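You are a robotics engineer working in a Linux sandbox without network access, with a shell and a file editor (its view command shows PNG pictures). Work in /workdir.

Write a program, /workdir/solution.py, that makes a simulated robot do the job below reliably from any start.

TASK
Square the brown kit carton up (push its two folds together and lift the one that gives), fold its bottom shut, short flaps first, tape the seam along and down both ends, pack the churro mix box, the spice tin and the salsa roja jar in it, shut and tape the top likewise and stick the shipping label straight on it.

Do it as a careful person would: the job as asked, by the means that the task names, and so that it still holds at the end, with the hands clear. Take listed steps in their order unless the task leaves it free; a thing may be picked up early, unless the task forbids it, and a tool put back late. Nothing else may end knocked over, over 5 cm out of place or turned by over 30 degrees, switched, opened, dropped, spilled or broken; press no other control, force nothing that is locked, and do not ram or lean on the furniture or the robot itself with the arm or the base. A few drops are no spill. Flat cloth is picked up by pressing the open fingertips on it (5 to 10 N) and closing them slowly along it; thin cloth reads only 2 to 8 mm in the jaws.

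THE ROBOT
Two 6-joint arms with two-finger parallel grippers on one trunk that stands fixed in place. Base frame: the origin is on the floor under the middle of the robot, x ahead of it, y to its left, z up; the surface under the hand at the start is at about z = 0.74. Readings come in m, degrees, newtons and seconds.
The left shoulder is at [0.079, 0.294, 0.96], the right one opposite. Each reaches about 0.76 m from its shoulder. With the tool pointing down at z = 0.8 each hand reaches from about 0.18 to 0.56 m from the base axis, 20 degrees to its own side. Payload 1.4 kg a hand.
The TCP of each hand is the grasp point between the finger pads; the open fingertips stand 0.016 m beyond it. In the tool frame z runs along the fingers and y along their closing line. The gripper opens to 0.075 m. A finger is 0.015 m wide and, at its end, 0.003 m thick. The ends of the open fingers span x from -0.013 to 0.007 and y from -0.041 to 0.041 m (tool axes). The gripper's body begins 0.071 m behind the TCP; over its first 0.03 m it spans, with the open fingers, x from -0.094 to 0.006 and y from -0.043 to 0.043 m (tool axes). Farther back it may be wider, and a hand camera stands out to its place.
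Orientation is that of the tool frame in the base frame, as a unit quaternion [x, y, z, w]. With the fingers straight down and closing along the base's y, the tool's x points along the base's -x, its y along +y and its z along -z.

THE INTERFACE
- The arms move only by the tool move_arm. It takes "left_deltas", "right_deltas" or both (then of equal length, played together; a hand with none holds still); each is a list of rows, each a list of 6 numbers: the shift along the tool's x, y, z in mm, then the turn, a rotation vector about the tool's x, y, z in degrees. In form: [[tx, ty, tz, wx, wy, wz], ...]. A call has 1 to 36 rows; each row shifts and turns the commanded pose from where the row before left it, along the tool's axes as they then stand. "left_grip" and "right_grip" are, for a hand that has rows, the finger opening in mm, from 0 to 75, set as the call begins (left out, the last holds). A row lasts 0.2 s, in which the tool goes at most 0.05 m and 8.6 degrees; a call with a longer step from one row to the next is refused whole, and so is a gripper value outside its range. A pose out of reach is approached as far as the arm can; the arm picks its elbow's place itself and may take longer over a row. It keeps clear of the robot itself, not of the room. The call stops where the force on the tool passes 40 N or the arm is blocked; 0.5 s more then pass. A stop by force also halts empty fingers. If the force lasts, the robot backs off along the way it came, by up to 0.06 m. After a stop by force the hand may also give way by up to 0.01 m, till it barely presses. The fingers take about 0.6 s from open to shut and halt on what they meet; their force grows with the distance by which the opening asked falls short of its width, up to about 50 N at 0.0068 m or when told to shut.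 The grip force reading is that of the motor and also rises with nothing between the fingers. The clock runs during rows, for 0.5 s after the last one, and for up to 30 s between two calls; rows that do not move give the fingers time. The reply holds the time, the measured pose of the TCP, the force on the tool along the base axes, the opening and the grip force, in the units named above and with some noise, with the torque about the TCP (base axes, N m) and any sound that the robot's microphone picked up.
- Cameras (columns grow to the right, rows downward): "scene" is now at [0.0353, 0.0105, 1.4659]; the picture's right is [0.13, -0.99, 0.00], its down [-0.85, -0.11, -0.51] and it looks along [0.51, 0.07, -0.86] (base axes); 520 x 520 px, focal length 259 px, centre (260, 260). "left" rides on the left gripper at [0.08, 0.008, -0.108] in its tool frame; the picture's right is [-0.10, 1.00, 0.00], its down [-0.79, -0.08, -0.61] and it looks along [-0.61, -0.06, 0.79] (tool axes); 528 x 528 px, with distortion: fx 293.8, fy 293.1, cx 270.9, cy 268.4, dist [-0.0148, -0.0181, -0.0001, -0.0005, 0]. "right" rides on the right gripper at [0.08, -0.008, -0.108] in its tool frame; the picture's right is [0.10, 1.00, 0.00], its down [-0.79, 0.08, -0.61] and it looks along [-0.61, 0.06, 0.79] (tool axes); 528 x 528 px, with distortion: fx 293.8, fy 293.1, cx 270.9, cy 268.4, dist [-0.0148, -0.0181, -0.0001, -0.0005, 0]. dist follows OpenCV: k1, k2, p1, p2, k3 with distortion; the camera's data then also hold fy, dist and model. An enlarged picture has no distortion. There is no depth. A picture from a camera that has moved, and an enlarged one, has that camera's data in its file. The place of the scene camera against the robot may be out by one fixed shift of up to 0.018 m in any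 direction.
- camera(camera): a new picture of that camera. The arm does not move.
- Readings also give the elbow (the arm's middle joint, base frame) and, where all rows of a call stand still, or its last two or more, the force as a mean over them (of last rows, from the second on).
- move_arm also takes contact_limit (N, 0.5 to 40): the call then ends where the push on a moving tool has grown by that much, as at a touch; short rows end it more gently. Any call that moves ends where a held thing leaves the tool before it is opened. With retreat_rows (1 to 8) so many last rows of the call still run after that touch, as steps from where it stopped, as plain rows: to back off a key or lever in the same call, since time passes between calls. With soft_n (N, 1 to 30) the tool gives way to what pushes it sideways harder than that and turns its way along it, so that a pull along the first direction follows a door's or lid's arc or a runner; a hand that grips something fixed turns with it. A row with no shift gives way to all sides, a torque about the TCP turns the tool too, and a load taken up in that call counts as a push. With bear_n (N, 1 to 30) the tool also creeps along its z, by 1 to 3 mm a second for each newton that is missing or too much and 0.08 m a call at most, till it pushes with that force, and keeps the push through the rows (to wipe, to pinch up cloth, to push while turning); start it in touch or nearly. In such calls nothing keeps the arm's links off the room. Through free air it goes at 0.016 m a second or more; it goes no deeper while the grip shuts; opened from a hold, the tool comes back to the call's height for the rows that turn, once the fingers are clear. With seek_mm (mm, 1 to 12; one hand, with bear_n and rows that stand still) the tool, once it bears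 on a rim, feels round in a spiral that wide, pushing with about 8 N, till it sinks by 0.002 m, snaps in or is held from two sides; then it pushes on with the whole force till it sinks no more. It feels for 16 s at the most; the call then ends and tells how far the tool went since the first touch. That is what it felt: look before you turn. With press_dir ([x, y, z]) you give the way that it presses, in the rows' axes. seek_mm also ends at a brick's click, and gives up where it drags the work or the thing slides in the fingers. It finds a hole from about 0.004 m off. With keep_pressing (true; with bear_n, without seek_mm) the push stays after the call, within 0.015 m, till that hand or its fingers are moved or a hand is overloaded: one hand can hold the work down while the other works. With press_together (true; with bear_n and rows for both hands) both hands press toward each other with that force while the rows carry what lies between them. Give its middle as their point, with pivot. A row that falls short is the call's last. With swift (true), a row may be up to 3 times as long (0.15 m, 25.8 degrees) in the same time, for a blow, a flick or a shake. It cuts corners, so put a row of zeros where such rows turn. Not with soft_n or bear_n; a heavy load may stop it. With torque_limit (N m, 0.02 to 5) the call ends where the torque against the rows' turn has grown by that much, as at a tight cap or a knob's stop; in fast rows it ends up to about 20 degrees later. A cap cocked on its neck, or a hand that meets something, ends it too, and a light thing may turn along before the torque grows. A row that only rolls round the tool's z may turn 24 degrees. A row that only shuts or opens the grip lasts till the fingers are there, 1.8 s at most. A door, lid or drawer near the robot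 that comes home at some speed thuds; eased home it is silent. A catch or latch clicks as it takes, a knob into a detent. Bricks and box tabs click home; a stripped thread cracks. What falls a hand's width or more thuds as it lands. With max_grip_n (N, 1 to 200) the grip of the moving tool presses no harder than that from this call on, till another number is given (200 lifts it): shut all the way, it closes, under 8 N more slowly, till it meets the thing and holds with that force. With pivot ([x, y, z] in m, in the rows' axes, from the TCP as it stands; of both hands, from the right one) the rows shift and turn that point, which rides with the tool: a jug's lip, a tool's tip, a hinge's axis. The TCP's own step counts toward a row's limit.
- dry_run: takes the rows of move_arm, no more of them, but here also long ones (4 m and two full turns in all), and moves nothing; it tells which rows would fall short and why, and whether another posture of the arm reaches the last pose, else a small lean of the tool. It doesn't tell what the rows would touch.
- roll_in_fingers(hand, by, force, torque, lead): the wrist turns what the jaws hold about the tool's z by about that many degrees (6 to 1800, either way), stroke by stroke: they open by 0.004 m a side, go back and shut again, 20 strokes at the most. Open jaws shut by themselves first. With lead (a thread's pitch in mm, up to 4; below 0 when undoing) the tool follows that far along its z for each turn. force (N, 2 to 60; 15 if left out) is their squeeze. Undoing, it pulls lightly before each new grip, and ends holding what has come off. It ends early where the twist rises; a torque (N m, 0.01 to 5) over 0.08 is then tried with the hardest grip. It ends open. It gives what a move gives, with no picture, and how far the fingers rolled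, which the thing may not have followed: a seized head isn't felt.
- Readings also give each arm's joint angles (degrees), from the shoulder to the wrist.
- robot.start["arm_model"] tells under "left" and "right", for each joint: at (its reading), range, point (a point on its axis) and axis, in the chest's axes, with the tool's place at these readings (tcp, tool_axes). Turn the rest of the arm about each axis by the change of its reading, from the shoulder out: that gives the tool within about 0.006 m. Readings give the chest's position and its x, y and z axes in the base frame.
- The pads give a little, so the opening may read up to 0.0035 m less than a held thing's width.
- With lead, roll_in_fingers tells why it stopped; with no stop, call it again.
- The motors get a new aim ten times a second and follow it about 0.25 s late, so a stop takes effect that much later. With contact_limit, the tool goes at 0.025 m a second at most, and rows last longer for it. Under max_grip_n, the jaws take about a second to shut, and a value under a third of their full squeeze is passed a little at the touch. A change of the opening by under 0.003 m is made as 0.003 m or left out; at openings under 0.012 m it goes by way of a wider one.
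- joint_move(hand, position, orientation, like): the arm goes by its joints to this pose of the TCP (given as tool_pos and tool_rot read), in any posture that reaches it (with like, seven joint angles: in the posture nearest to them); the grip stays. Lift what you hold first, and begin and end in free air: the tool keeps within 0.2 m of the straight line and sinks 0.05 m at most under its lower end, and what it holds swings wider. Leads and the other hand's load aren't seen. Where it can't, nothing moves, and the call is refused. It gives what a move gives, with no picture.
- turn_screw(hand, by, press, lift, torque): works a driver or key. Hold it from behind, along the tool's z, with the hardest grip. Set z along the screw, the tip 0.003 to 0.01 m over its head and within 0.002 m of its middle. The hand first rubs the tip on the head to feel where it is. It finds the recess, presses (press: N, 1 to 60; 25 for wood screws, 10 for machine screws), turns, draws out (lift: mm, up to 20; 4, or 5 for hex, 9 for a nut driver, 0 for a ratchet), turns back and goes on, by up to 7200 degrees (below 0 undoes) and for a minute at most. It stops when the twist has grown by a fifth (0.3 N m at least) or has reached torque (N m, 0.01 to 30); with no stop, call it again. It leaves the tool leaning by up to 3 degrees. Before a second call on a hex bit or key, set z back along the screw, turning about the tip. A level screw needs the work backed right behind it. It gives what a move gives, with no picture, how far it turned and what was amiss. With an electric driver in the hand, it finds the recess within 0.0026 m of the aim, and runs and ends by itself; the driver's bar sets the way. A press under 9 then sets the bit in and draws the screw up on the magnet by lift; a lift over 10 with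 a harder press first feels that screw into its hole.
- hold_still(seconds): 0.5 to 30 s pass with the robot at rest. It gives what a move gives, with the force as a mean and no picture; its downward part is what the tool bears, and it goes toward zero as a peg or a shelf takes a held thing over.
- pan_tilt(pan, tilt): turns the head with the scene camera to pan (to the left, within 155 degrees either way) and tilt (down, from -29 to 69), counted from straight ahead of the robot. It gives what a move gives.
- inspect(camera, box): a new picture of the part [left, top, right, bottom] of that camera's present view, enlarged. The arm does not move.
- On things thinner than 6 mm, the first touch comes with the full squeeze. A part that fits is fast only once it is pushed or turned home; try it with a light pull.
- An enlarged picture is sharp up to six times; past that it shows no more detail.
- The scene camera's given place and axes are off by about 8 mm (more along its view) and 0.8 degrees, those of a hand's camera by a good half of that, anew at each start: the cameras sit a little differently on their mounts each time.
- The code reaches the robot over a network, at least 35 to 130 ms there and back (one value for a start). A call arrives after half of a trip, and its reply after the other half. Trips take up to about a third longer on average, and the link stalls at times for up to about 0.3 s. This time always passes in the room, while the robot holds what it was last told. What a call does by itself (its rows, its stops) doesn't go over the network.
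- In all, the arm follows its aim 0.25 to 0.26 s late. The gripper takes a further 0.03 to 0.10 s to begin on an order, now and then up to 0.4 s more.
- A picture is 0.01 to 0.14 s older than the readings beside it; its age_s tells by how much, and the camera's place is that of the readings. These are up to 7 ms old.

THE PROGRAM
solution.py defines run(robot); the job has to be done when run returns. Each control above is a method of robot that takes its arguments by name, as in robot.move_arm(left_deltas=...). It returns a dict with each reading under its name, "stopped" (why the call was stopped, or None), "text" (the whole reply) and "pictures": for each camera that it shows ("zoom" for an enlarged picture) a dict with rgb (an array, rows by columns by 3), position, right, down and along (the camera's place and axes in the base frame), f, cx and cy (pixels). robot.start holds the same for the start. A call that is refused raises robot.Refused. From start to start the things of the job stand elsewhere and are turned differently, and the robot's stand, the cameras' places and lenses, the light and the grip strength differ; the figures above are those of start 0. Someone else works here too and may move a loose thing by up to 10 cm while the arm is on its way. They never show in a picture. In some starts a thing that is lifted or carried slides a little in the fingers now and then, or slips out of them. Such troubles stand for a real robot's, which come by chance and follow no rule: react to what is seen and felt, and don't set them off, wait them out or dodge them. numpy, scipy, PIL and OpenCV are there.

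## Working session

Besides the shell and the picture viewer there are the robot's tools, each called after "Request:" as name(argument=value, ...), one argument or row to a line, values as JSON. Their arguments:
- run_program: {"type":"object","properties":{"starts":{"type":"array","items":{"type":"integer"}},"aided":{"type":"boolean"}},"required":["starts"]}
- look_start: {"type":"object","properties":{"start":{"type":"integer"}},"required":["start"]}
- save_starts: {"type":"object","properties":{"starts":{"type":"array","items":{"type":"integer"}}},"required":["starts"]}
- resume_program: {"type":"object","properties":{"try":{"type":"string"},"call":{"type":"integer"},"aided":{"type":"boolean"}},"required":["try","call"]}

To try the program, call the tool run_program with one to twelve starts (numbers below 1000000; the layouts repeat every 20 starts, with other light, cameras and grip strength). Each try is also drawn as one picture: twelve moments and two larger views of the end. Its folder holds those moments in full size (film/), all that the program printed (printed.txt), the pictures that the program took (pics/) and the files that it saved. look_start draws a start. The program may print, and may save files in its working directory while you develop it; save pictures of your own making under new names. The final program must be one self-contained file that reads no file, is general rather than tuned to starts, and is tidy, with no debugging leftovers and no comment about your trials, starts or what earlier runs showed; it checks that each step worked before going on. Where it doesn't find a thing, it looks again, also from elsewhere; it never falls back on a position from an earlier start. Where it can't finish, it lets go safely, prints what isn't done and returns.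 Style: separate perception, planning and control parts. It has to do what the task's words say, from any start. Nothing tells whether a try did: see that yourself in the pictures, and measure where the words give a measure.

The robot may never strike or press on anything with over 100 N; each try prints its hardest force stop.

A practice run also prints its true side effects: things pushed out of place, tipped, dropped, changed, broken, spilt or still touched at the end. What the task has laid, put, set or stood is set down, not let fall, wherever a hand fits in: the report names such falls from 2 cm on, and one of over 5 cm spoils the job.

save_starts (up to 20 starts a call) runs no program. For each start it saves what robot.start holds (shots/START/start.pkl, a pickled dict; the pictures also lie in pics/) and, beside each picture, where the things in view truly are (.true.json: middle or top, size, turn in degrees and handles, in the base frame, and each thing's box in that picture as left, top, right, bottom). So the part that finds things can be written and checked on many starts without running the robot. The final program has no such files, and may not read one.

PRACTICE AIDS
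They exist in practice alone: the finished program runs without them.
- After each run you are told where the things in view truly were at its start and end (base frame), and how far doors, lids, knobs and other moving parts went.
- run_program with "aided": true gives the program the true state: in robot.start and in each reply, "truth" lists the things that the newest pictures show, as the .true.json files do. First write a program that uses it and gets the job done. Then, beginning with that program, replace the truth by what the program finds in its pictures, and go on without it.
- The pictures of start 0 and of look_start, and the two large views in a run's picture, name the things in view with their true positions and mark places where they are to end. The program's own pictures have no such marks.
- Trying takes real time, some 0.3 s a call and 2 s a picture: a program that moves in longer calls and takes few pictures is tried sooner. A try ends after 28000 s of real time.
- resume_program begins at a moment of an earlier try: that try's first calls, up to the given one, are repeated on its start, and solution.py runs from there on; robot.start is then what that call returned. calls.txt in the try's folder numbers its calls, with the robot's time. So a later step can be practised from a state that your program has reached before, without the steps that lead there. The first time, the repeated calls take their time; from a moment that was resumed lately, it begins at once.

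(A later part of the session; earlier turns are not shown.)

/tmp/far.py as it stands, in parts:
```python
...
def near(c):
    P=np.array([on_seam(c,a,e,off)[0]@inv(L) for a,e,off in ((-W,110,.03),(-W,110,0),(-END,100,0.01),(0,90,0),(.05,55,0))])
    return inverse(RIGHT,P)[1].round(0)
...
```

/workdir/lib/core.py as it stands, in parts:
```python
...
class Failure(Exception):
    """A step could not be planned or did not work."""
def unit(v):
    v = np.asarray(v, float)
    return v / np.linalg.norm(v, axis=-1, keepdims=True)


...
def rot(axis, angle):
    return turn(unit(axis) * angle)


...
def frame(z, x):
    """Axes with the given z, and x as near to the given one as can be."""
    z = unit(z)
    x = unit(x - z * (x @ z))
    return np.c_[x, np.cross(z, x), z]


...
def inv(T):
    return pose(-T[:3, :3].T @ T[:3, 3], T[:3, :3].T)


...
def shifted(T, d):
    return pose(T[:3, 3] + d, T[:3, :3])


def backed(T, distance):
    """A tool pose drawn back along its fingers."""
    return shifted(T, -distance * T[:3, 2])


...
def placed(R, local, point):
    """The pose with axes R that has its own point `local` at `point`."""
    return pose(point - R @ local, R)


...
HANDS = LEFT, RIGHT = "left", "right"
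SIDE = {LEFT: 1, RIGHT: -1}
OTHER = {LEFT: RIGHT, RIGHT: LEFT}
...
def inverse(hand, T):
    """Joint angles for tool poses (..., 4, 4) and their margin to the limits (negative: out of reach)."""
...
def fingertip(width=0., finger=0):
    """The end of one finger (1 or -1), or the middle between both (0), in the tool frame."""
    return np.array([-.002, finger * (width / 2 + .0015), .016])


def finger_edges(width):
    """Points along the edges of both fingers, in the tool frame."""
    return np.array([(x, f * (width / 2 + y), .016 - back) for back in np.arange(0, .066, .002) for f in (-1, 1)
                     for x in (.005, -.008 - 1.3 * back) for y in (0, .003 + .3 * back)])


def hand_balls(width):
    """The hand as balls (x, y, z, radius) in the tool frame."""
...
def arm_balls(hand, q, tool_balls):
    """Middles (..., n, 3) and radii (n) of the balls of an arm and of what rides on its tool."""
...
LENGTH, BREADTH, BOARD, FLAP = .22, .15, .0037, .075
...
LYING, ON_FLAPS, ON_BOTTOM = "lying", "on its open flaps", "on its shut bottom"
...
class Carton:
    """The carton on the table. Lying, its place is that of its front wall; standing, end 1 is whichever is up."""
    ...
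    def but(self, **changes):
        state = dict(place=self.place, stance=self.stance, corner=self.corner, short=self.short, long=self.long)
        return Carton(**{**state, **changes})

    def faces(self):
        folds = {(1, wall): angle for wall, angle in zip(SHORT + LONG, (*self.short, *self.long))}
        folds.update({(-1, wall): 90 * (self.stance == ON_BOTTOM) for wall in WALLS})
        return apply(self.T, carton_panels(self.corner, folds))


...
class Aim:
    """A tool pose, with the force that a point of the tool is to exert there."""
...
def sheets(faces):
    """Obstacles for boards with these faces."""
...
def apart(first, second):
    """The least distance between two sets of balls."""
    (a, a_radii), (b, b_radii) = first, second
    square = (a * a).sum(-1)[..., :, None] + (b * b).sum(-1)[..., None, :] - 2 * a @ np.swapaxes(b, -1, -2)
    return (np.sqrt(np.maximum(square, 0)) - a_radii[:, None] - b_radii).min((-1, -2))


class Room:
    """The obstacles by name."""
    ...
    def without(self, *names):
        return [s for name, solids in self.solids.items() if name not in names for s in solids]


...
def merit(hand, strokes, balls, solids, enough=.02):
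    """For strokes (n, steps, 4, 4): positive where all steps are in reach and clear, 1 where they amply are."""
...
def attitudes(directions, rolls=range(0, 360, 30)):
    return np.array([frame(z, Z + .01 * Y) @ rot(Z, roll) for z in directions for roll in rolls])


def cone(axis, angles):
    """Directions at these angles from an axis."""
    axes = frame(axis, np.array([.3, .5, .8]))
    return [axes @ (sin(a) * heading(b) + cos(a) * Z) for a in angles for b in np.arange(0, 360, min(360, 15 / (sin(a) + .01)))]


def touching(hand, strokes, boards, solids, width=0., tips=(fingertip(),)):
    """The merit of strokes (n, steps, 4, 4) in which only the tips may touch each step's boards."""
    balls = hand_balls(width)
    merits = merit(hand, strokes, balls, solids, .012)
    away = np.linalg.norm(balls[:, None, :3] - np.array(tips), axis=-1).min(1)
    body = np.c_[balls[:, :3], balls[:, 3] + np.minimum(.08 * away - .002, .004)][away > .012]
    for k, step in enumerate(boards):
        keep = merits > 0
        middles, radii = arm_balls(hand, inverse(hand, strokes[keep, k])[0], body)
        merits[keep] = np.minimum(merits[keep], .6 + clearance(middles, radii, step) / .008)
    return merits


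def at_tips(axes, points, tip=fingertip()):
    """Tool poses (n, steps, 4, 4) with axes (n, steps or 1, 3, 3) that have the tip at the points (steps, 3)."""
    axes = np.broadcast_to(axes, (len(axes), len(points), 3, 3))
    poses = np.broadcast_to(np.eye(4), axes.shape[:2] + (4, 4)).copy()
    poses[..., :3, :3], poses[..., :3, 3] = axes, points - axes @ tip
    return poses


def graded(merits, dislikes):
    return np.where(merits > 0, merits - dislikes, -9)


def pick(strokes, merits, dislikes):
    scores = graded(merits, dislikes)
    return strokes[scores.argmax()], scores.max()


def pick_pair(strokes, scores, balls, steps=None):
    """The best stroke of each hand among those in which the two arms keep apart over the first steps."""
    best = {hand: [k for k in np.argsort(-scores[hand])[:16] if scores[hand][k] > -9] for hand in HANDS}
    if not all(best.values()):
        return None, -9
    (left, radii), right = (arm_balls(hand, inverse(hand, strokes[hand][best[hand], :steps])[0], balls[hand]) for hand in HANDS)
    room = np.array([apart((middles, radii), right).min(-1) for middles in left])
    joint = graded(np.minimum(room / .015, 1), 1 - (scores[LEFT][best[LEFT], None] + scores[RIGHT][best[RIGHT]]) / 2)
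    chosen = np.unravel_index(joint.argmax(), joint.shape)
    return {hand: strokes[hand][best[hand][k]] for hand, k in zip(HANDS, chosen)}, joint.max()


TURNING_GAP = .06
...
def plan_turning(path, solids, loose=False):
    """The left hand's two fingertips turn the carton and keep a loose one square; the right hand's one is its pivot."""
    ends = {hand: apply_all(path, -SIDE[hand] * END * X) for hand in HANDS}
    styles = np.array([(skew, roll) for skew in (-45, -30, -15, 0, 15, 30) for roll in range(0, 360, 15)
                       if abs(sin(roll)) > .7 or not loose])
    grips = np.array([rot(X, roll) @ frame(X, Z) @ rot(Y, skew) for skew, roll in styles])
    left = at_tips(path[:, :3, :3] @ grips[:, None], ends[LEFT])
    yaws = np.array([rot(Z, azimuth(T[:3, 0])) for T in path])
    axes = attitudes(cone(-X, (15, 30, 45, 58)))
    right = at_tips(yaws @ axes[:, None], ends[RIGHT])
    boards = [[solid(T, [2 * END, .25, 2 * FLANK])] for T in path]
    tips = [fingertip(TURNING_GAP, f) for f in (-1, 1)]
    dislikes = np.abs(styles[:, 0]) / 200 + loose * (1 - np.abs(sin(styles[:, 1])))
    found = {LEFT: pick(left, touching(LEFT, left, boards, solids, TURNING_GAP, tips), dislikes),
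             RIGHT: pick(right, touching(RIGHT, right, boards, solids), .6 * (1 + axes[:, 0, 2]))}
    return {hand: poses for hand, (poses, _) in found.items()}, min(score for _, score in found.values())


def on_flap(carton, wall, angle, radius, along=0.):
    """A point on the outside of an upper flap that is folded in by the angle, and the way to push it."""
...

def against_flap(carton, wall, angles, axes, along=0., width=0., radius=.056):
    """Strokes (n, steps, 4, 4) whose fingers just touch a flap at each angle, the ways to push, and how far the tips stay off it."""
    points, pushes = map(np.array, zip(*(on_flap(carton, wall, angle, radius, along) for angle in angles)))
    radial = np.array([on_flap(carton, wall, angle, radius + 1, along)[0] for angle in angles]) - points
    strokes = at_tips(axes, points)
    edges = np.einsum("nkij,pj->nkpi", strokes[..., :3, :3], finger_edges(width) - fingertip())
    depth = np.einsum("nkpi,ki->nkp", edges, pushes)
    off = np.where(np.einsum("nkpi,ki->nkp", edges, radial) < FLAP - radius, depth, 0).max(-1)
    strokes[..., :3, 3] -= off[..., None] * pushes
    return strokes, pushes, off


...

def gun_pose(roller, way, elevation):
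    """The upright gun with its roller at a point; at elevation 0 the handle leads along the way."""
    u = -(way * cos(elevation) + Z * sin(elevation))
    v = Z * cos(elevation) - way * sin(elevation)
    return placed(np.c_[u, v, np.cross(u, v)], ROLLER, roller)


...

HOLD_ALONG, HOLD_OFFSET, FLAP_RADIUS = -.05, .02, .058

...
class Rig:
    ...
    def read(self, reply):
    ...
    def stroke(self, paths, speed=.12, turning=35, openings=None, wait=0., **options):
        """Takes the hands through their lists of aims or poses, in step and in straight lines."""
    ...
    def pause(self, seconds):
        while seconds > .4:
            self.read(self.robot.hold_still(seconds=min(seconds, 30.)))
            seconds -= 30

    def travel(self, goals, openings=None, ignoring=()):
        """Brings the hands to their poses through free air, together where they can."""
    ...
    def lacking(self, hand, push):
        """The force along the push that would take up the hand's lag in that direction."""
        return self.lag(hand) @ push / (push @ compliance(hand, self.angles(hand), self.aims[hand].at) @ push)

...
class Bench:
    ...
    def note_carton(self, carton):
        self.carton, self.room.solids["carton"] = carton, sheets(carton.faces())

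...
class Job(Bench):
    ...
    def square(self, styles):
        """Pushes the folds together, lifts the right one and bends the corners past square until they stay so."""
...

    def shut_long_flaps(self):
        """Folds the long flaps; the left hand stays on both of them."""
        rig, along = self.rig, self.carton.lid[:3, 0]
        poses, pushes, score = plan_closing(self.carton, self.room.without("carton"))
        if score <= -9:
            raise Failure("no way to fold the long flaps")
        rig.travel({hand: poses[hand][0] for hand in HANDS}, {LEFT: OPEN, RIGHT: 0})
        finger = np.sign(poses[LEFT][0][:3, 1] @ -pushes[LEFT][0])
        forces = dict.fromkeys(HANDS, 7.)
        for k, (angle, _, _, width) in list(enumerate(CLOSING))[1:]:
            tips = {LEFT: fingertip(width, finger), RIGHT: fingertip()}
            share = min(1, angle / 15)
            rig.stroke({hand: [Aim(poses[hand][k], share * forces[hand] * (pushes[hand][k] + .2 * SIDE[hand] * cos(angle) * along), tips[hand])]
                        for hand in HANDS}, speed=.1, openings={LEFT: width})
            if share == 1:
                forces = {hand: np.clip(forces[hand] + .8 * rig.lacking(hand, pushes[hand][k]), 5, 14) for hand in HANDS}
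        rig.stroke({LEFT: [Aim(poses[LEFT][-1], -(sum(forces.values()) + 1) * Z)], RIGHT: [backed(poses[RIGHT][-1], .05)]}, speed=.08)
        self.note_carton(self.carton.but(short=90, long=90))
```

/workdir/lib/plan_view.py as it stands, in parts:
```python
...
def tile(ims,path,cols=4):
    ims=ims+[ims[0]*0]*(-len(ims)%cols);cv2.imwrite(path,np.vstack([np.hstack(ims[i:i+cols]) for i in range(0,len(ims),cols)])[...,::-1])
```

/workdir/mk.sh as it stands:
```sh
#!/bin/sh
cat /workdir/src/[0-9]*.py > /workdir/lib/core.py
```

```bash
cd /workdir; for s in 42 1 21; do echo == $s; ./tr 022 start$s 'flaps_test' 170 | head -7 | sed 's/body.flaps_test.//'; done
```

```text
== 42
70 122s travel L lag[-1 1 -2] F[-2 -5 -3] w22 R lag[0 0 -4] F[1 0 -1] w0 | [339 -115 866] -98 90 c96 [0 0 0 -0]  
71 123s stroke L lag[-7 2 -1] F[-6 -4 -0] w1 R lag[8 -3 -7] F[4 -2 -2] w0 | [339 -109 866] -99 90 c96 [0 13 0 16]  
72 124s stroke L lag[-5 -0 -1] F[-6 -3 4] w1 R lag[8 -2 -4] F[6 3 6] w0 | [339 -109 866] -99 90 c96 [-3 48 -4 50]  
73 125s stroke L lag[-8 -3 -7] F[-1 -0 3] w1 R lag[9 2 -2] F[3 -2 5] w0 | [341 -104 866] -98 90 c92 [-2 88 -1 96]  
74 127s stroke L lag[-18 -1 -5] F[-1 -2 1] w1 R lag[13 -1 -2] F[-2 -0 4] w0 | [341 -104 866] -98 90 c92 [-2 153 -1 156]  
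76 129s stroke L lag[-1 0 -3] F[4 4 2] w1 R lag[0 1 -2] F[-0 -4 -3] w0 | [341 -103 866] -98 90 c92 [-2 80 -1 81]  
77 132s stroke L lag[-19 -0 -6] F[-3 -5 2] w1 R lag[14 -2 -1] F[-3 1 3] w0 | [340 -103 866] -98 90 c92 [-2 154 -1 157]  
== 1
76 136s travel L lag[-2 -0 1] F[1 6 2] w25 R lag[1 0 -3] F[1 1 -1] w0 | [348 -120 866] -87 90 c87 [0 -0 0 0]  
77 138s stroke L lag[6 -3 1] F[0 6 2] w0 R lag[-5 -4 -2] F[1 3 0] w0 | [382 -106 866] -71 90 c54 [-1 5 -1 5]  
78 139s stroke L lag[8 -12 -22] F[-5 -8 -2] w0 R lag[-8 -9 -8] F[3 -4 -1] w0 | [378 -86 866] -56 90 c25 [-0 3 -2 2]  
79 140s stroke L lag[-13 -10 -5] F[-5 -6 6] w0 R lag[12 -3 -6] F[4 -4 4] w0 | [383 -80 866] -53 90 c22 [-1 3 -2 2]  
80 142s stroke L lag[-19 1 31] F[1 2 17] w0 R lag[14 9 17] F[2 1 14] w0 | [388 -76 866] -51 90 c20 [0 3 -2 -4]  
82 144s stroke L lag[-0 -0 -4] F[3 8 3] w0 R lag[0 -0 -3] F[-0 -1 -0] w0 | [361 -110 866] -37 88 c52 [-0 1 -0 1]  
83 147s stroke L lag[-14 10 35] F[-3 -3 15] w0 R lag[15 4 17] F[1 -2 16] w0 | [350 -119 866] -23 90 c35 [4 0 1 -2]  
== 21
76 128s travel L lag[-3 1 3] F[2 4 1] w24 R lag[1 0 -1] F[0 1 -0] w0 | [349 -119 866] -86 90 c86 [0 -0 0 -0]  
77 129s stroke L lag[-7 -0 2] F[-5 -2 -0] w0 R lag[6 2 -3] F[3 -3 0] w0 | [354 -101 866] -86 90 c74 [-1 10 -0 11]  
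78 130s stroke L lag[-25 6 11] F[-11 -5 7] w0 R lag[23 -4 -14] F[8 -3 3] w0 | [367 -85 866] -86 90 c68 [-10 12 -2 30]  
79 132s stroke L lag[-42 20 25] F[-6 -0 12] w0 R lag[36 -5 -3] F[9 -3 13] w0 | [374 -85 866] -86 90 c68 [-12 4 -1 33]  
80 132s stroke L lag[-52 29 30] F[-10 -2 12] w0 R lag[33 5 20] F[9 -3 23] w0 | [379 -85 866] -86 91 c68 [-10 5 -1 29]  
82 134s stroke L lag[-2 -1 -2] F[1 3 2] w0 R lag[2 -1 -5] F[-0 0 -1] w0 | [364 -108 866] -67 90 c60 [-3 3 -1 11]  
83 137s stroke L lag[-8 3 27] F[-1 -1 13] w0 R lag[10 -1 2] F[1 -1 8] w0 | [379 -112 866] -45 90 c34 [-7 2 -1 10]  
```

```bash
cd /workdir
python - <<'E'
p='src/54_carton.py';s=open(p).read()
a=s.index('def against_flap');b=s.index('def gun_pose');c=s.index('HOLD_ALONG, HOLD_OFFSET')
s=s[:a]+'''def against_flap(carton, wall, steps, axes, along=0., width=0.):
    """Strokes (n, steps, 4, 4) whose fingers just touch a flap at each angle and radius, the ways to push,
    and how far the tips stay off the flap."""
    points, pushes = map(np.array, zip(*(on_flap(carton, wall, angle, radius, along) for angle, radius in steps)))
    radial = np.array([on_flap(carton, wall, angle, radius + 1, along)[0] for angle, radius in steps]) - points
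    strokes = at_tips(axes[:, None], points)
    edges = np.einsum("nij,pj->npi", axes, finger_edges(width) - fingertip())
    off = np.where(edges @ radial.T < FLAP - np.array(steps)[:, 1], edges @ pushes.T, 0).max(1)
    strokes[..., :3, 3] -= off[..., None] * pushes
    return strokes, pushes, off


FOLDING_GAP, FLAP_RADIUS = .05, .058
BACKING = [(-35, .033), (2, .033)]  # so near its crease, a flap holds the carton against a push from the other side


def folding(*angles):
    return [(angle, FLAP_RADIUS) for angle in angles]


def plan_short_flaps(carton, deepest, solids):
    """Each hand backs and folds its short flap with both fingers, which keeps the carton square."""
    steps = BACKING + folding(-20, 0, 20, 40, 55, 85, 112, deepest)
    strokes, scores, pushes = {}, {}, {}
    boards = [sheets(carton.but(short=max(angle, 0)).faces()) for angle, _ in steps]
    styles = np.array(list(itertools.product(range(10, 50, 8), (-1, 1), (-15, 0, 15), (-8, 0, 8))))
    for hand in HANDS:
        axes = np.array([carton.lid[:3, :3] @ rot(Z, yaw) @ rot(X, roll) @ rot(Y, -SIDE[hand] * lean) @ frame(-Z, side * X)
                         for lean, side, yaw, roll in styles])
        strokes[hand], pushes[hand], off = against_flap(carton, hand, steps, axes, 0, FOLDING_GAP)
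        merits = touching(hand, strokes[hand], boards, solids, FOLDING_GAP)
        scores[hand] = graded(merits, np.abs(styles - [30, 0, 0, 0]) @ [.005, 0, .02, .02] + 20 * off[:, 1])
    poses, score = pick_pair(strokes, scores, dict.fromkeys(HANDS, hand_balls(FOLDING_GAP)))
    return poses, pushes, score


FAR_FLAP = folding(-20, 0, 18, 38, 62, 90)

# The near long flap: its angle, and the left hand's roll about the seam and its opening.
NEAR_FLAP = np.array([(-20, 22, .06), (0, 22, .06), (18, 22, .06), (36, 18, .06), (55, 12, .06), (72, 5, .05), (90, 0, .036)])
HOLD_ALONG = -.055


def plan_long_flaps(carton, solids):
    """The right fingertip shuts the far flap, backed by the left hand; that then shuts the near one and stands on both."""
    R = carton.lid[:3, :3]

    def boards(far, near):
        return sheets(carton.but(short=90, long=np.maximum([far, near], 0)).faces())

    wanted = R @ unit([-.6, -.1, -1])
    axes = attitudes(cone(wanted, (0, 12, 24, 36)), range(0, 360, 20))
    right, far_pushes, off = against_flap(carton, "front", FAR_FLAP, axes, -.005)
    right_scores = graded(touching(RIGHT, right, [boards(angle, 0) for angle, _ in FAR_FLAP], solids),
                          1 - axes[:, :, 2] @ wanted + 30 * off[:, 2:].max(1))

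    styles = np.array(list(itertools.product(range(10, 90, 10), (-1, 1), (0, 15, 30), (-8, 0, 8))))
    axes = np.array([R @ rot(Z, yaw) @ rot(Y, -tilt) @ rot(X, lean) @ frame(-Z, side * Y) for lean, side, tilt, yaw in styles])
    backs, _, off = against_flap(carton, "back", BACKING, axes, -.005, FOLDING_GAP)
    back_scores = graded(touching(LEFT, backs, [boards(0, 0)] * 2, solids, FOLDING_GAP),
                         np.abs(styles - [30, 0, 0, 0]) @ [.002, 0, .005, .03] + 40 * off[:, 1])

    points, near_pushes = map(np.array, zip(*(on_flap(carton, "back", angle, FLAP_RADIUS, HOLD_ALONG) for angle in NEAR_FLAP[:, 0])))
    styles = np.array(list(itertools.product((10, 20, 30, 40), (-1, 1), (-10, 0, 10, 20))))
    holds = np.array([[placed(R @ rot(X, roll) @ rot(Z, yaw) @ rot(Y, -lean) @ frame(-Z, side * X), fingertip(width, side), point)
                       for (_, roll, width), point in zip(NEAR_FLAP, points)] for lean, side, yaw in styles])
    hold_scores = graded(touching(LEFT, holds, [boards(90, angle) for angle in NEAR_FLAP[:4, 0]], solids, NEAR_FLAP[0, 2]),
                         np.abs(styles - [30, -1, 0]) @ [.01, .1, .005])

    best, balls = (-9, None), {LEFT: hand_balls(NEAR_FLAP[0, 2]), RIGHT: hand_balls(0)}
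    for k in np.argsort(-right_scores)[:8]:
        if right_scores[k] > -9:
            middles, radii = arm_balls(RIGHT, inverse(RIGHT, right[k])[0], balls[RIGHT])
            back, back_score = beside(LEFT, backs, back_scores, balls[LEFT], (middles.reshape(-1, 3), np.tile(radii, len(middles))))
            hold, hold_score = beside(LEFT, holds, hold_scores, balls[LEFT], (middles[-1], radii))
            score = min(right_scores[k], back_score, hold_score)
            if score > best[0]:
                best = score, ((right[k], far_pushes), back, (hold, near_pushes))
    return best[::-1]


'''+s[b:c].rstrip()+'\n'
s=s.replace('''def touching(hand, strokes, boards, solids, width=0., tips=(fingertip(),)):''','''def touching(hand, strokes, boards, solids, width=0.):''')
s=s.replace('''    balls = hand_balls(width)
    merits = merit(hand, strokes, balls, solids, .012)
    away = np.linalg.norm(balls[:, None, :3] - np.array(tips), axis=-1).min(1)''','''    balls = hand_balls(width)
    merits = merit(hand, strokes, balls, solids, .012)
    away = np.linalg.norm(balls[:, None, :3] - [fingertip(width, finger) for finger in (-1, 1)], axis=-1).min(1)''')
s=s.replace("    tips = [fingertip(TURNING_GAP, f) for f in (-1, 1)]\n","").replace("solids, TURNING_GAP, tips)","solids, TURNING_GAP)")
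s=s.replace('''def pick_pair(strokes, scores, balls, steps=None):
    """The best stroke of each hand among those in which the two arms keep apart over the first steps."""''','''def beside(hand, strokes, scores, balls, other):
    """The best of the strokes that keep clear of the other arm's balls, and its score."""
    usable = np.argsort(-scores)[:24]
    room = apart(arm_balls(hand, inverse(hand, strokes[usable])[0], balls), other).min(-1)
    return pick(strokes[usable], np.minimum(room / .015, 1) * (scores[usable] > -9), 1 - scores[usable])


def pick_pair(strokes, scores, balls):
    """The best stroke of each hand among those in which the two arms keep apart."""''').replace("strokes[hand][best[hand], :steps]","strokes[hand][best[hand]]")
open(p,'w').write(s)

p='src/80_job.py';s=open(p).read()
s=s[:s.index('    def shut_long_flaps')]+'''    def fold(self, hand, poses, pushes, force, backing, widths=None, finger=0):
        """Folds a flap from its first touch on with the force that it takes; `backing` aims the other hand against that."""
        rig, before = self.rig, [(poses[0], 0., pushes[0], 0)]
        for k in range(1, len(poses)):
            steps = before + [(poses[k], force, pushes[k], k)]
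            rig.stroke({hand: [Aim(T, f * (push - .15 * Z), fingertip(widths[n], finger) if finger else fingertip()) for T, f, push, n in steps],
                        OTHER[hand]: [backing(-f * push * [1, 1, 0]) for _, f, push, _ in steps]},
                       speed=.1, openings={hand: widths[k]} if finger else None)
            force, before = np.clip(force + .8 * rig.lacking(hand, pushes[k]), 3, 12), []
        return force

    def fold_short_flaps(self, deepest, seconds):
        """Creases the short flaps one after the other, then bends both past level until they stay level."""
        rig = self.rig
        poses, pushes, score = plan_short_flaps(self.carton, deepest, self.room.without("carton"))
        if score <= -9:
            raise Failure("no way to fold the short flaps")
        rig.travel({LEFT: poses[LEFT][0], RIGHT: poses[RIGHT][2]}, dict.fromkeys(HANDS, FOLDING_GAP))
        forces = {RIGHT: self.fold(RIGHT, poses[RIGHT][3:7], pushes[RIGHT][3:7], 4.5, lambda level: Aim(poses[LEFT][1], level))}

        def holding(level):
            return Aim(poses[RIGHT][6], level + max(.9 * forces[RIGHT] - level @ pushes[RIGHT][6], 0) / pushes[RIGHT][6][2] * Z)

        rig.stroke({LEFT: [poses[LEFT][1], poses[LEFT][2]], RIGHT: [holding(0 * Z)]})
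        forces[LEFT] = self.fold(LEFT, poses[LEFT][3:7], pushes[LEFT][3:7], forces[RIGHT], holding)
        force = np.mean(list(forces.values()))
        for k in (7, 8, 9, 9):
            rig.stroke({hand: [Aim(poses[hand][k], force * pushes[hand][k])] for hand in HANDS}, speed=.1)
            force = np.clip(force + .8 * np.mean([rig.lacking(hand, pushes[hand][k]) for hand in HANDS]), 2, 8)
        rig.pause(seconds)
        rig.stroke({hand: [*poses[hand][[8, 7, 6, 4]], shifted(poses[hand][4], .04 * Z)] for hand in HANDS}, speed=.15)
        self.note_carton(self.carton.but(short=90))

    def shut_long_flaps(self):
        """Folds the far long flap, then the near one; the left hand stays on both of them."""
        rig = self.rig
        plan, score = plan_long_flaps(self.carton, self.room.without("carton"))
        if score <= -9:
            raise Failure("no way to fold the long flaps")
        (far, far_pushes), back, (near, near_pushes) = plan
        rig.travel({LEFT: back[0], RIGHT: far[0]}, {LEFT: FOLDING_GAP, RIGHT: 0})
        force = self.fold(RIGHT, far[1:], far_pushes[1:], 6.5, lambda level: Aim(back[1], level))
        rig.stroke({LEFT: [back[0]], RIGHT: [Aim(far[-1], -14 * Z)]})
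        self.note_carton(self.carton.but(long=(90, 0)))
        rig.travel({LEFT: near[0]}, {LEFT: NEAR_FLAP[0, 2]})
        finger = np.sign(near[0][:3, 1] @ -near_pushes[0])
        self.fold(LEFT, near[1:], near_pushes[1:], force, lambda level: Aim(far[-1], .75 * level - 14 * Z), NEAR_FLAP[1:, 2], finger)
        rig.stroke({LEFT: [Aim(near[-1], -17 * Z)], RIGHT: [backed(far[-1], .05)]}, speed=.1)
        self.note_carton(self.carton.but(long=90))
'''
open(p,'w').write(s)
E
./mk.sh; cat > /tmp/cl.py <<'E'
import sys,time;sys.path.insert(0,'/workdir/lib')
from core import *
np.set_printoptions(precision=2,suppress=True,linewidth=200)
solids=Room().without()
for st in (ON_FLAPS,ON_BOTTOM):
  for place in [(.41,-.115,-98),(.42,-.12,-90),(.46,-.12,-90),(.44,-.12,-82),(.46,-.12,-82),(.44,-.1,-75)]:
    c=Carton(place,st,short=90);t=time.time();P,s=plan_long_flaps(c,solids);t=time.time()-t
    Q,_,s2=plan_short_flaps(c.but(short=0),140,solids)
    print(place,round(s,2),round(t,2),P and [(inv(c.lid)@T)[:3,2] for T in (P[0][0][0],P[1][0],P[2][0][-1])],P and (inv(c.lid)@P[1][1])[:3,[0,3]].T.ravel(),round(s2,2))
E
python /tmp/cl.py
```

```text
(0.41, -0.115, -98) 0.3 0.29 [array([-0.68, -0.04, -0.73]), array([ 0.09,  0.94, -0.33]), array([ 0.6 ,  0.22, -0.77])] [ 0.24 -0.34 -0.91 -0.01 -0.1   0.04] -0.04
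(0.42, -0.12, -90) 0.21 0.26 [array([-0.52,  0.12, -0.84]), array([ 0.09,  0.94, -0.33]), array([ 0.6 ,  0.22, -0.77])] [ 0.24 -0.34 -0.91 -0.01 -0.1   0.04] 0.02
(0.46, -0.12, -90) 0.07 0.24 [array([-0.69,  0.25, -0.68]), array([ 0.  ,  0.98, -0.17]), array([ 0.63,  0.11, -0.77])] [ 0.   -0.17 -0.98 -0.   -0.09  0.03] 0.02
(0.44, -0.12, -82) 0.02 0.24 [array([-0.67,  0.27, -0.7 ]), array([ 0.38,  0.64, -0.66]), array([ 0.63,  0.11, -0.77])] [-0.32  0.77  0.56 -0.01 -0.09  0.05] -0.02
(0.46, -0.12, -82) -0.17 0.23 [array([-0.37,  0.51, -0.77]), array([ 0.25,  0.87, -0.43]), array([ 0.6 ,  0.22, -0.77])] [-0.43  0.5   0.75 -0.01 -0.09  0.04] -0.13
(0.44, -0.1, -75) -9 0.23 None None -0.23
(0.41, -0.115, -98) 0.46 0.29 [array([-0.68, -0.04, -0.73]), array([ 0.09,  0.94, -0.33]), array([ 0.6 ,  0.22, -0.77])] [ 0.24 -0.34 -0.91 -0.01 -0.1   0.04] -0.04
(0.42, -0.12, -90) 0.32 0.29 [array([-0.52,  0.12, -0.84]), array([ 0.17,  0.94, -0.3 ]), array([ 0.49,  0.09, -0.87])] [ 0.47 -0.34 -0.81 -0.01 -0.1   0.04] 0.1
(0.46, -0.12, -90) 0.14 0.25 [array([-0.52,  0.12, -0.84]), array([ 0.  ,  0.98, -0.17]), array([ 0.63,  0.11, -0.77])] [ 0.   -0.17 -0.98 -0.   -0.09  0.03] 0.1
(0.44, -0.12, -82) 0.09 0.27 [array([-0.46,  0.33, -0.83]), array([ 0.17,  0.77, -0.62]), array([ 0.6 ,  0.22, -0.77])] [-0.2   0.64  0.74 -0.01 -0.09  0.04] 0.1
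(0.46, -0.12, -82) 0.1 0.26 [array([-0.46,  0.33, -0.83]), array([-0.13,  0.93, -0.34]), array([ 0.6 ,  0.22, -0.77])] [-0.05  0.34  0.94 -0.   -0.1   0.04] 0.09
(0.44, -0.1, -75) 0.14 0.27 [array([-0.44,  0.32, -0.84]), array([-0.  ,  0.98, -0.17]), array([ 0.6 ,  0.22, -0.77])] [ 0.    0.17  0.98 -0.01 -0.09  0.04] 0.02
```

```bash
cd /workdir && wc -l src/* dev/* lib/*.py && cat build.sh mk.sh
```

```text
   118 src/00_geometry.py
   115 src/10_arm.py
   112 src/20_things.py
   252 src/30_vision.py
    93 src/35_find.py
   114 src/40_calibration.py
   170 src/50_room.py
   113 src/52_handling.py
   275 src/54_carton.py
   230 src/60_rig.py
   132 src/70_bench.py
   139 src/80_job.py
    42 dev/ba.py
    31 dev/ba2.py
    33 dev/ba3.py
    28 dev/c1.py
    15 dev/c2.py
    36 dev/c3.py
    18 dev/c4.py
    17 dev/c5.py
    33 dev/e1.py
    26 dev/e2.py
    31 dev/e3.py
    24 dev/e4.py
    25 dev/e5.py
    38 dev/e6.py
    40 dev/e7.py
    31 dev/e8.py
    19 dev/k0.py
    10 dev/k1.py
    19 dev/lay.py
   386 dev/layouts.pkl
     5 dev/leaf.pkl
    19 dev/pin.py
    10 dev/pins.pkl
    25 dev/s1.py
    20 dev/tape.py
   148 dev/x1.py
    70 dev/x2.py
    30 dev/x3.py
    40 dev/x4.py
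    47 dev/x5.py
    26 dev/x5b.py
    39 lib/cam.py
  1863 lib/core.py
    20 lib/dv.py
     9 lib/gun.py
    83 lib/harness.py
    56 lib/kin.py
    82 lib/mock.py
    94 lib/mot.py
    21 lib/plan_view.py
    12 lib/rooms.py
    18 lib/sv.py
  5502 total
#!/bin/sh
/workdir/mk.sh
( echo "import sys; sys.path.insert(0,'/workdir/lib')"; echo "from harness import *"; cat $1; echo; echo "def run(robot): main(robot, body)" ) > /workdir/solution.py
#!/bin/sh
cat /workdir/src/[0-9]*.py > /workdir/lib/core.py
```

```bash
cd /workdir && cat dev/tape.py dev/x5b.py
```

```text
class Taper:
    def __init__(s,b): s.b=b;s.rig=b.rig;s.off=0;s.Ft=0;s.hand=False
    @property
    def L(s): return s.rig.loads[RIGHT].T
    def A(s,a,e,F=0,off=0): T,n=on_seam(s.b.carton,a,e,off);return Aim(T@inv(s.L),F*n,apply(s.L,ROLLER))
    def force(s): r=s.rig;return r.aims[RIGHT].force+np.linalg.solve(compliance(RIGHT,r.angles(RIGHT),r.aims[RIGHT].at if r.aims[RIGHT].at[0]>.1 else apply(s.L,ROLLER)),r.lag(RIGHT))
    def rep(s,tag,a=None):
        b,rig=s.b,s.rig;c=b.carton
        if a is not None:
            snap(b,apply(c.lid,[-a,0,.02]),.1)
            if s.hand: hzoom(b,LEFT,apply(c.lid,[-.11,0,0]),.11)
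        t=tr('brown kit carton')
        say(tag,'at',n0(apply(inv(c.lid)@rig.tool(RIGHT)@s.L,ROLLER)*1e3),'F',(s.force()@c.lid[:3,:3]).round(1),n0(flaps('bottom')[::2]),'err',n0(apply(inv(rig.tool(RIGHT)@s.L),H.SPY.truth['red tape gun']['centre'])*1e3-[94,17,0]),n0(np.array(t[0])*1e3),t[1])
    def go(s,*aims,**k): s.rig.stroke({RIGHT:list(aims)},speed=k.pop('speed',.08),**k)
    def bear(s,a,e,F,drag=True,**k):
        aim=s.A(a,e,F,s.off);n=unit(aim.force);way=unit(s.A(a+1e-4,e).T[:3,3]-s.A(a,e).T[:3,3])
        aim.force=aim.force+s.Ft*way*drag;s.go(aim,**k);f=s.force()
        if f@n>1.5: s.off+=s.rig.lag(RIGHT)@n
        s.Ft=np.clip(f@way,-2,3)
W=END+.064
def body(robot,s=None):
    Bench.belief=lambda b:b.carton and b.carton.faces()
    b=load('/workdir/runs/022_start42/ck_short.pkl');trace(b);rig=b.rig
    b.note_carton(b.carton.but(short=90,corner=90));b.turn(b.carton.but(place=(.43,-.125,-84)),0);say('shifted',b.carton.place,true_carton(b).place);b.note_carton(true_carton(b).but(corner=90))
    b.shut_long_flaps();say('held',flaps('bottom'),true_carton(b).place)
    if min(flaps('bottom')[::2])<80: return
    say('take',b.take(RIGHT,GUN,gun_grasp(1,0)));fit=b.see_carton();say('seen',fit,b.carton.place,true_carton(b).place);b.note_carton(true_carton(b));hsnap(b,RIGHT);true_gun(b)
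    t=Taper(b);A,go,bear,rep=t.A,t.go,t.bear,t.rep;c=b.carton
    rig.travel({RIGHT:A(-W,115,0,.035).T});snap(b,c.lid[:3,3]);true_gun(b);go(A(-W,115,0,.02));rep('wall near',-.12);save(b,'gun')
    for F in (4.5,6.5,9):
        go(A(-W,115,0,t.off));bear(-W,115,3,False,speed=.1);bear(-W,115,F,False,wait=.4,speed=.1);rep(f'wall {F}')
        go(A(-W,115,0,t.off),A(-W,113,0,.03),speed=.12);rep('off',-.12)
    go(A(-W,115,0,t.off));bear(-W,115,7,False,speed=.1)
    bear(-W+.018,115,7);rep('up');bear(-END-.031,115,7);rep('up')
    o=t.off;go(A(-END-.031,115,0,o),A(-END-.019,112,0,o+.008),A(-END-.01,108,0,.012),A(-END+.018,100,0,.012),speed=.1);rep('over',-.1)
    t.off=t.Ft=0;go(A(-END+.018,100));bear(-END+.018,100,3,False,speed=.1);bear(-END+.018,100,7,False,speed=.1);rep('top')
    for a,F in ((-.07,7),(-.04,7),(-.02,7)): bear(a,95,F);rep(f'roll {F}')
    T=rig.aims[LEFT].T;rig.stroke({LEFT:[T,shifted(T,.06*Z)]},speed=.08);rep('left off',-.03)
    P=np.array([A(*k).T for k in ((0,90),(END,30),(W,30),(W,70),(W,40,0,.06))]);m,r=arm_balls(RIGHT,inverse(RIGHT,P)[0],rig.balls(RIGHT))
    rig.travel({LEFT:look_at(LEFT,apply(c.lid,[-END,0,-.02]),-c.lid[:3,0],b.room.without(),(m.reshape(-1,3),np.tile(r,len(P))))},{LEFT:OPEN});t.hand=True;rep('alone',0);save(b,'alone')
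    for a,e,F in ((.01,80,5),(.04,65,3.5),(.07,50,2)): bear(a,e,F);rep(f'roll {F}',a if F<4 else None)
    bear(.08,40,7);bear(END-.018,30,7);rep('far',END)
    go(A(END-.018,30,0,t.off),A(END+.01,30,0,.012),A(END+.025,30,0,.012),A(W,30,0,.008),speed=.06);rep('down',END)
    t.off=t.Ft=0;go(A(W,30,1));rep('touch',END)
    for e in (45,55,65,75): go(A(W,e,0,.003+max(e-45,0)*.0006));rep(f'tilt {e}',END)
    go(A(W,55,0,.06));rep('pull',END)
```

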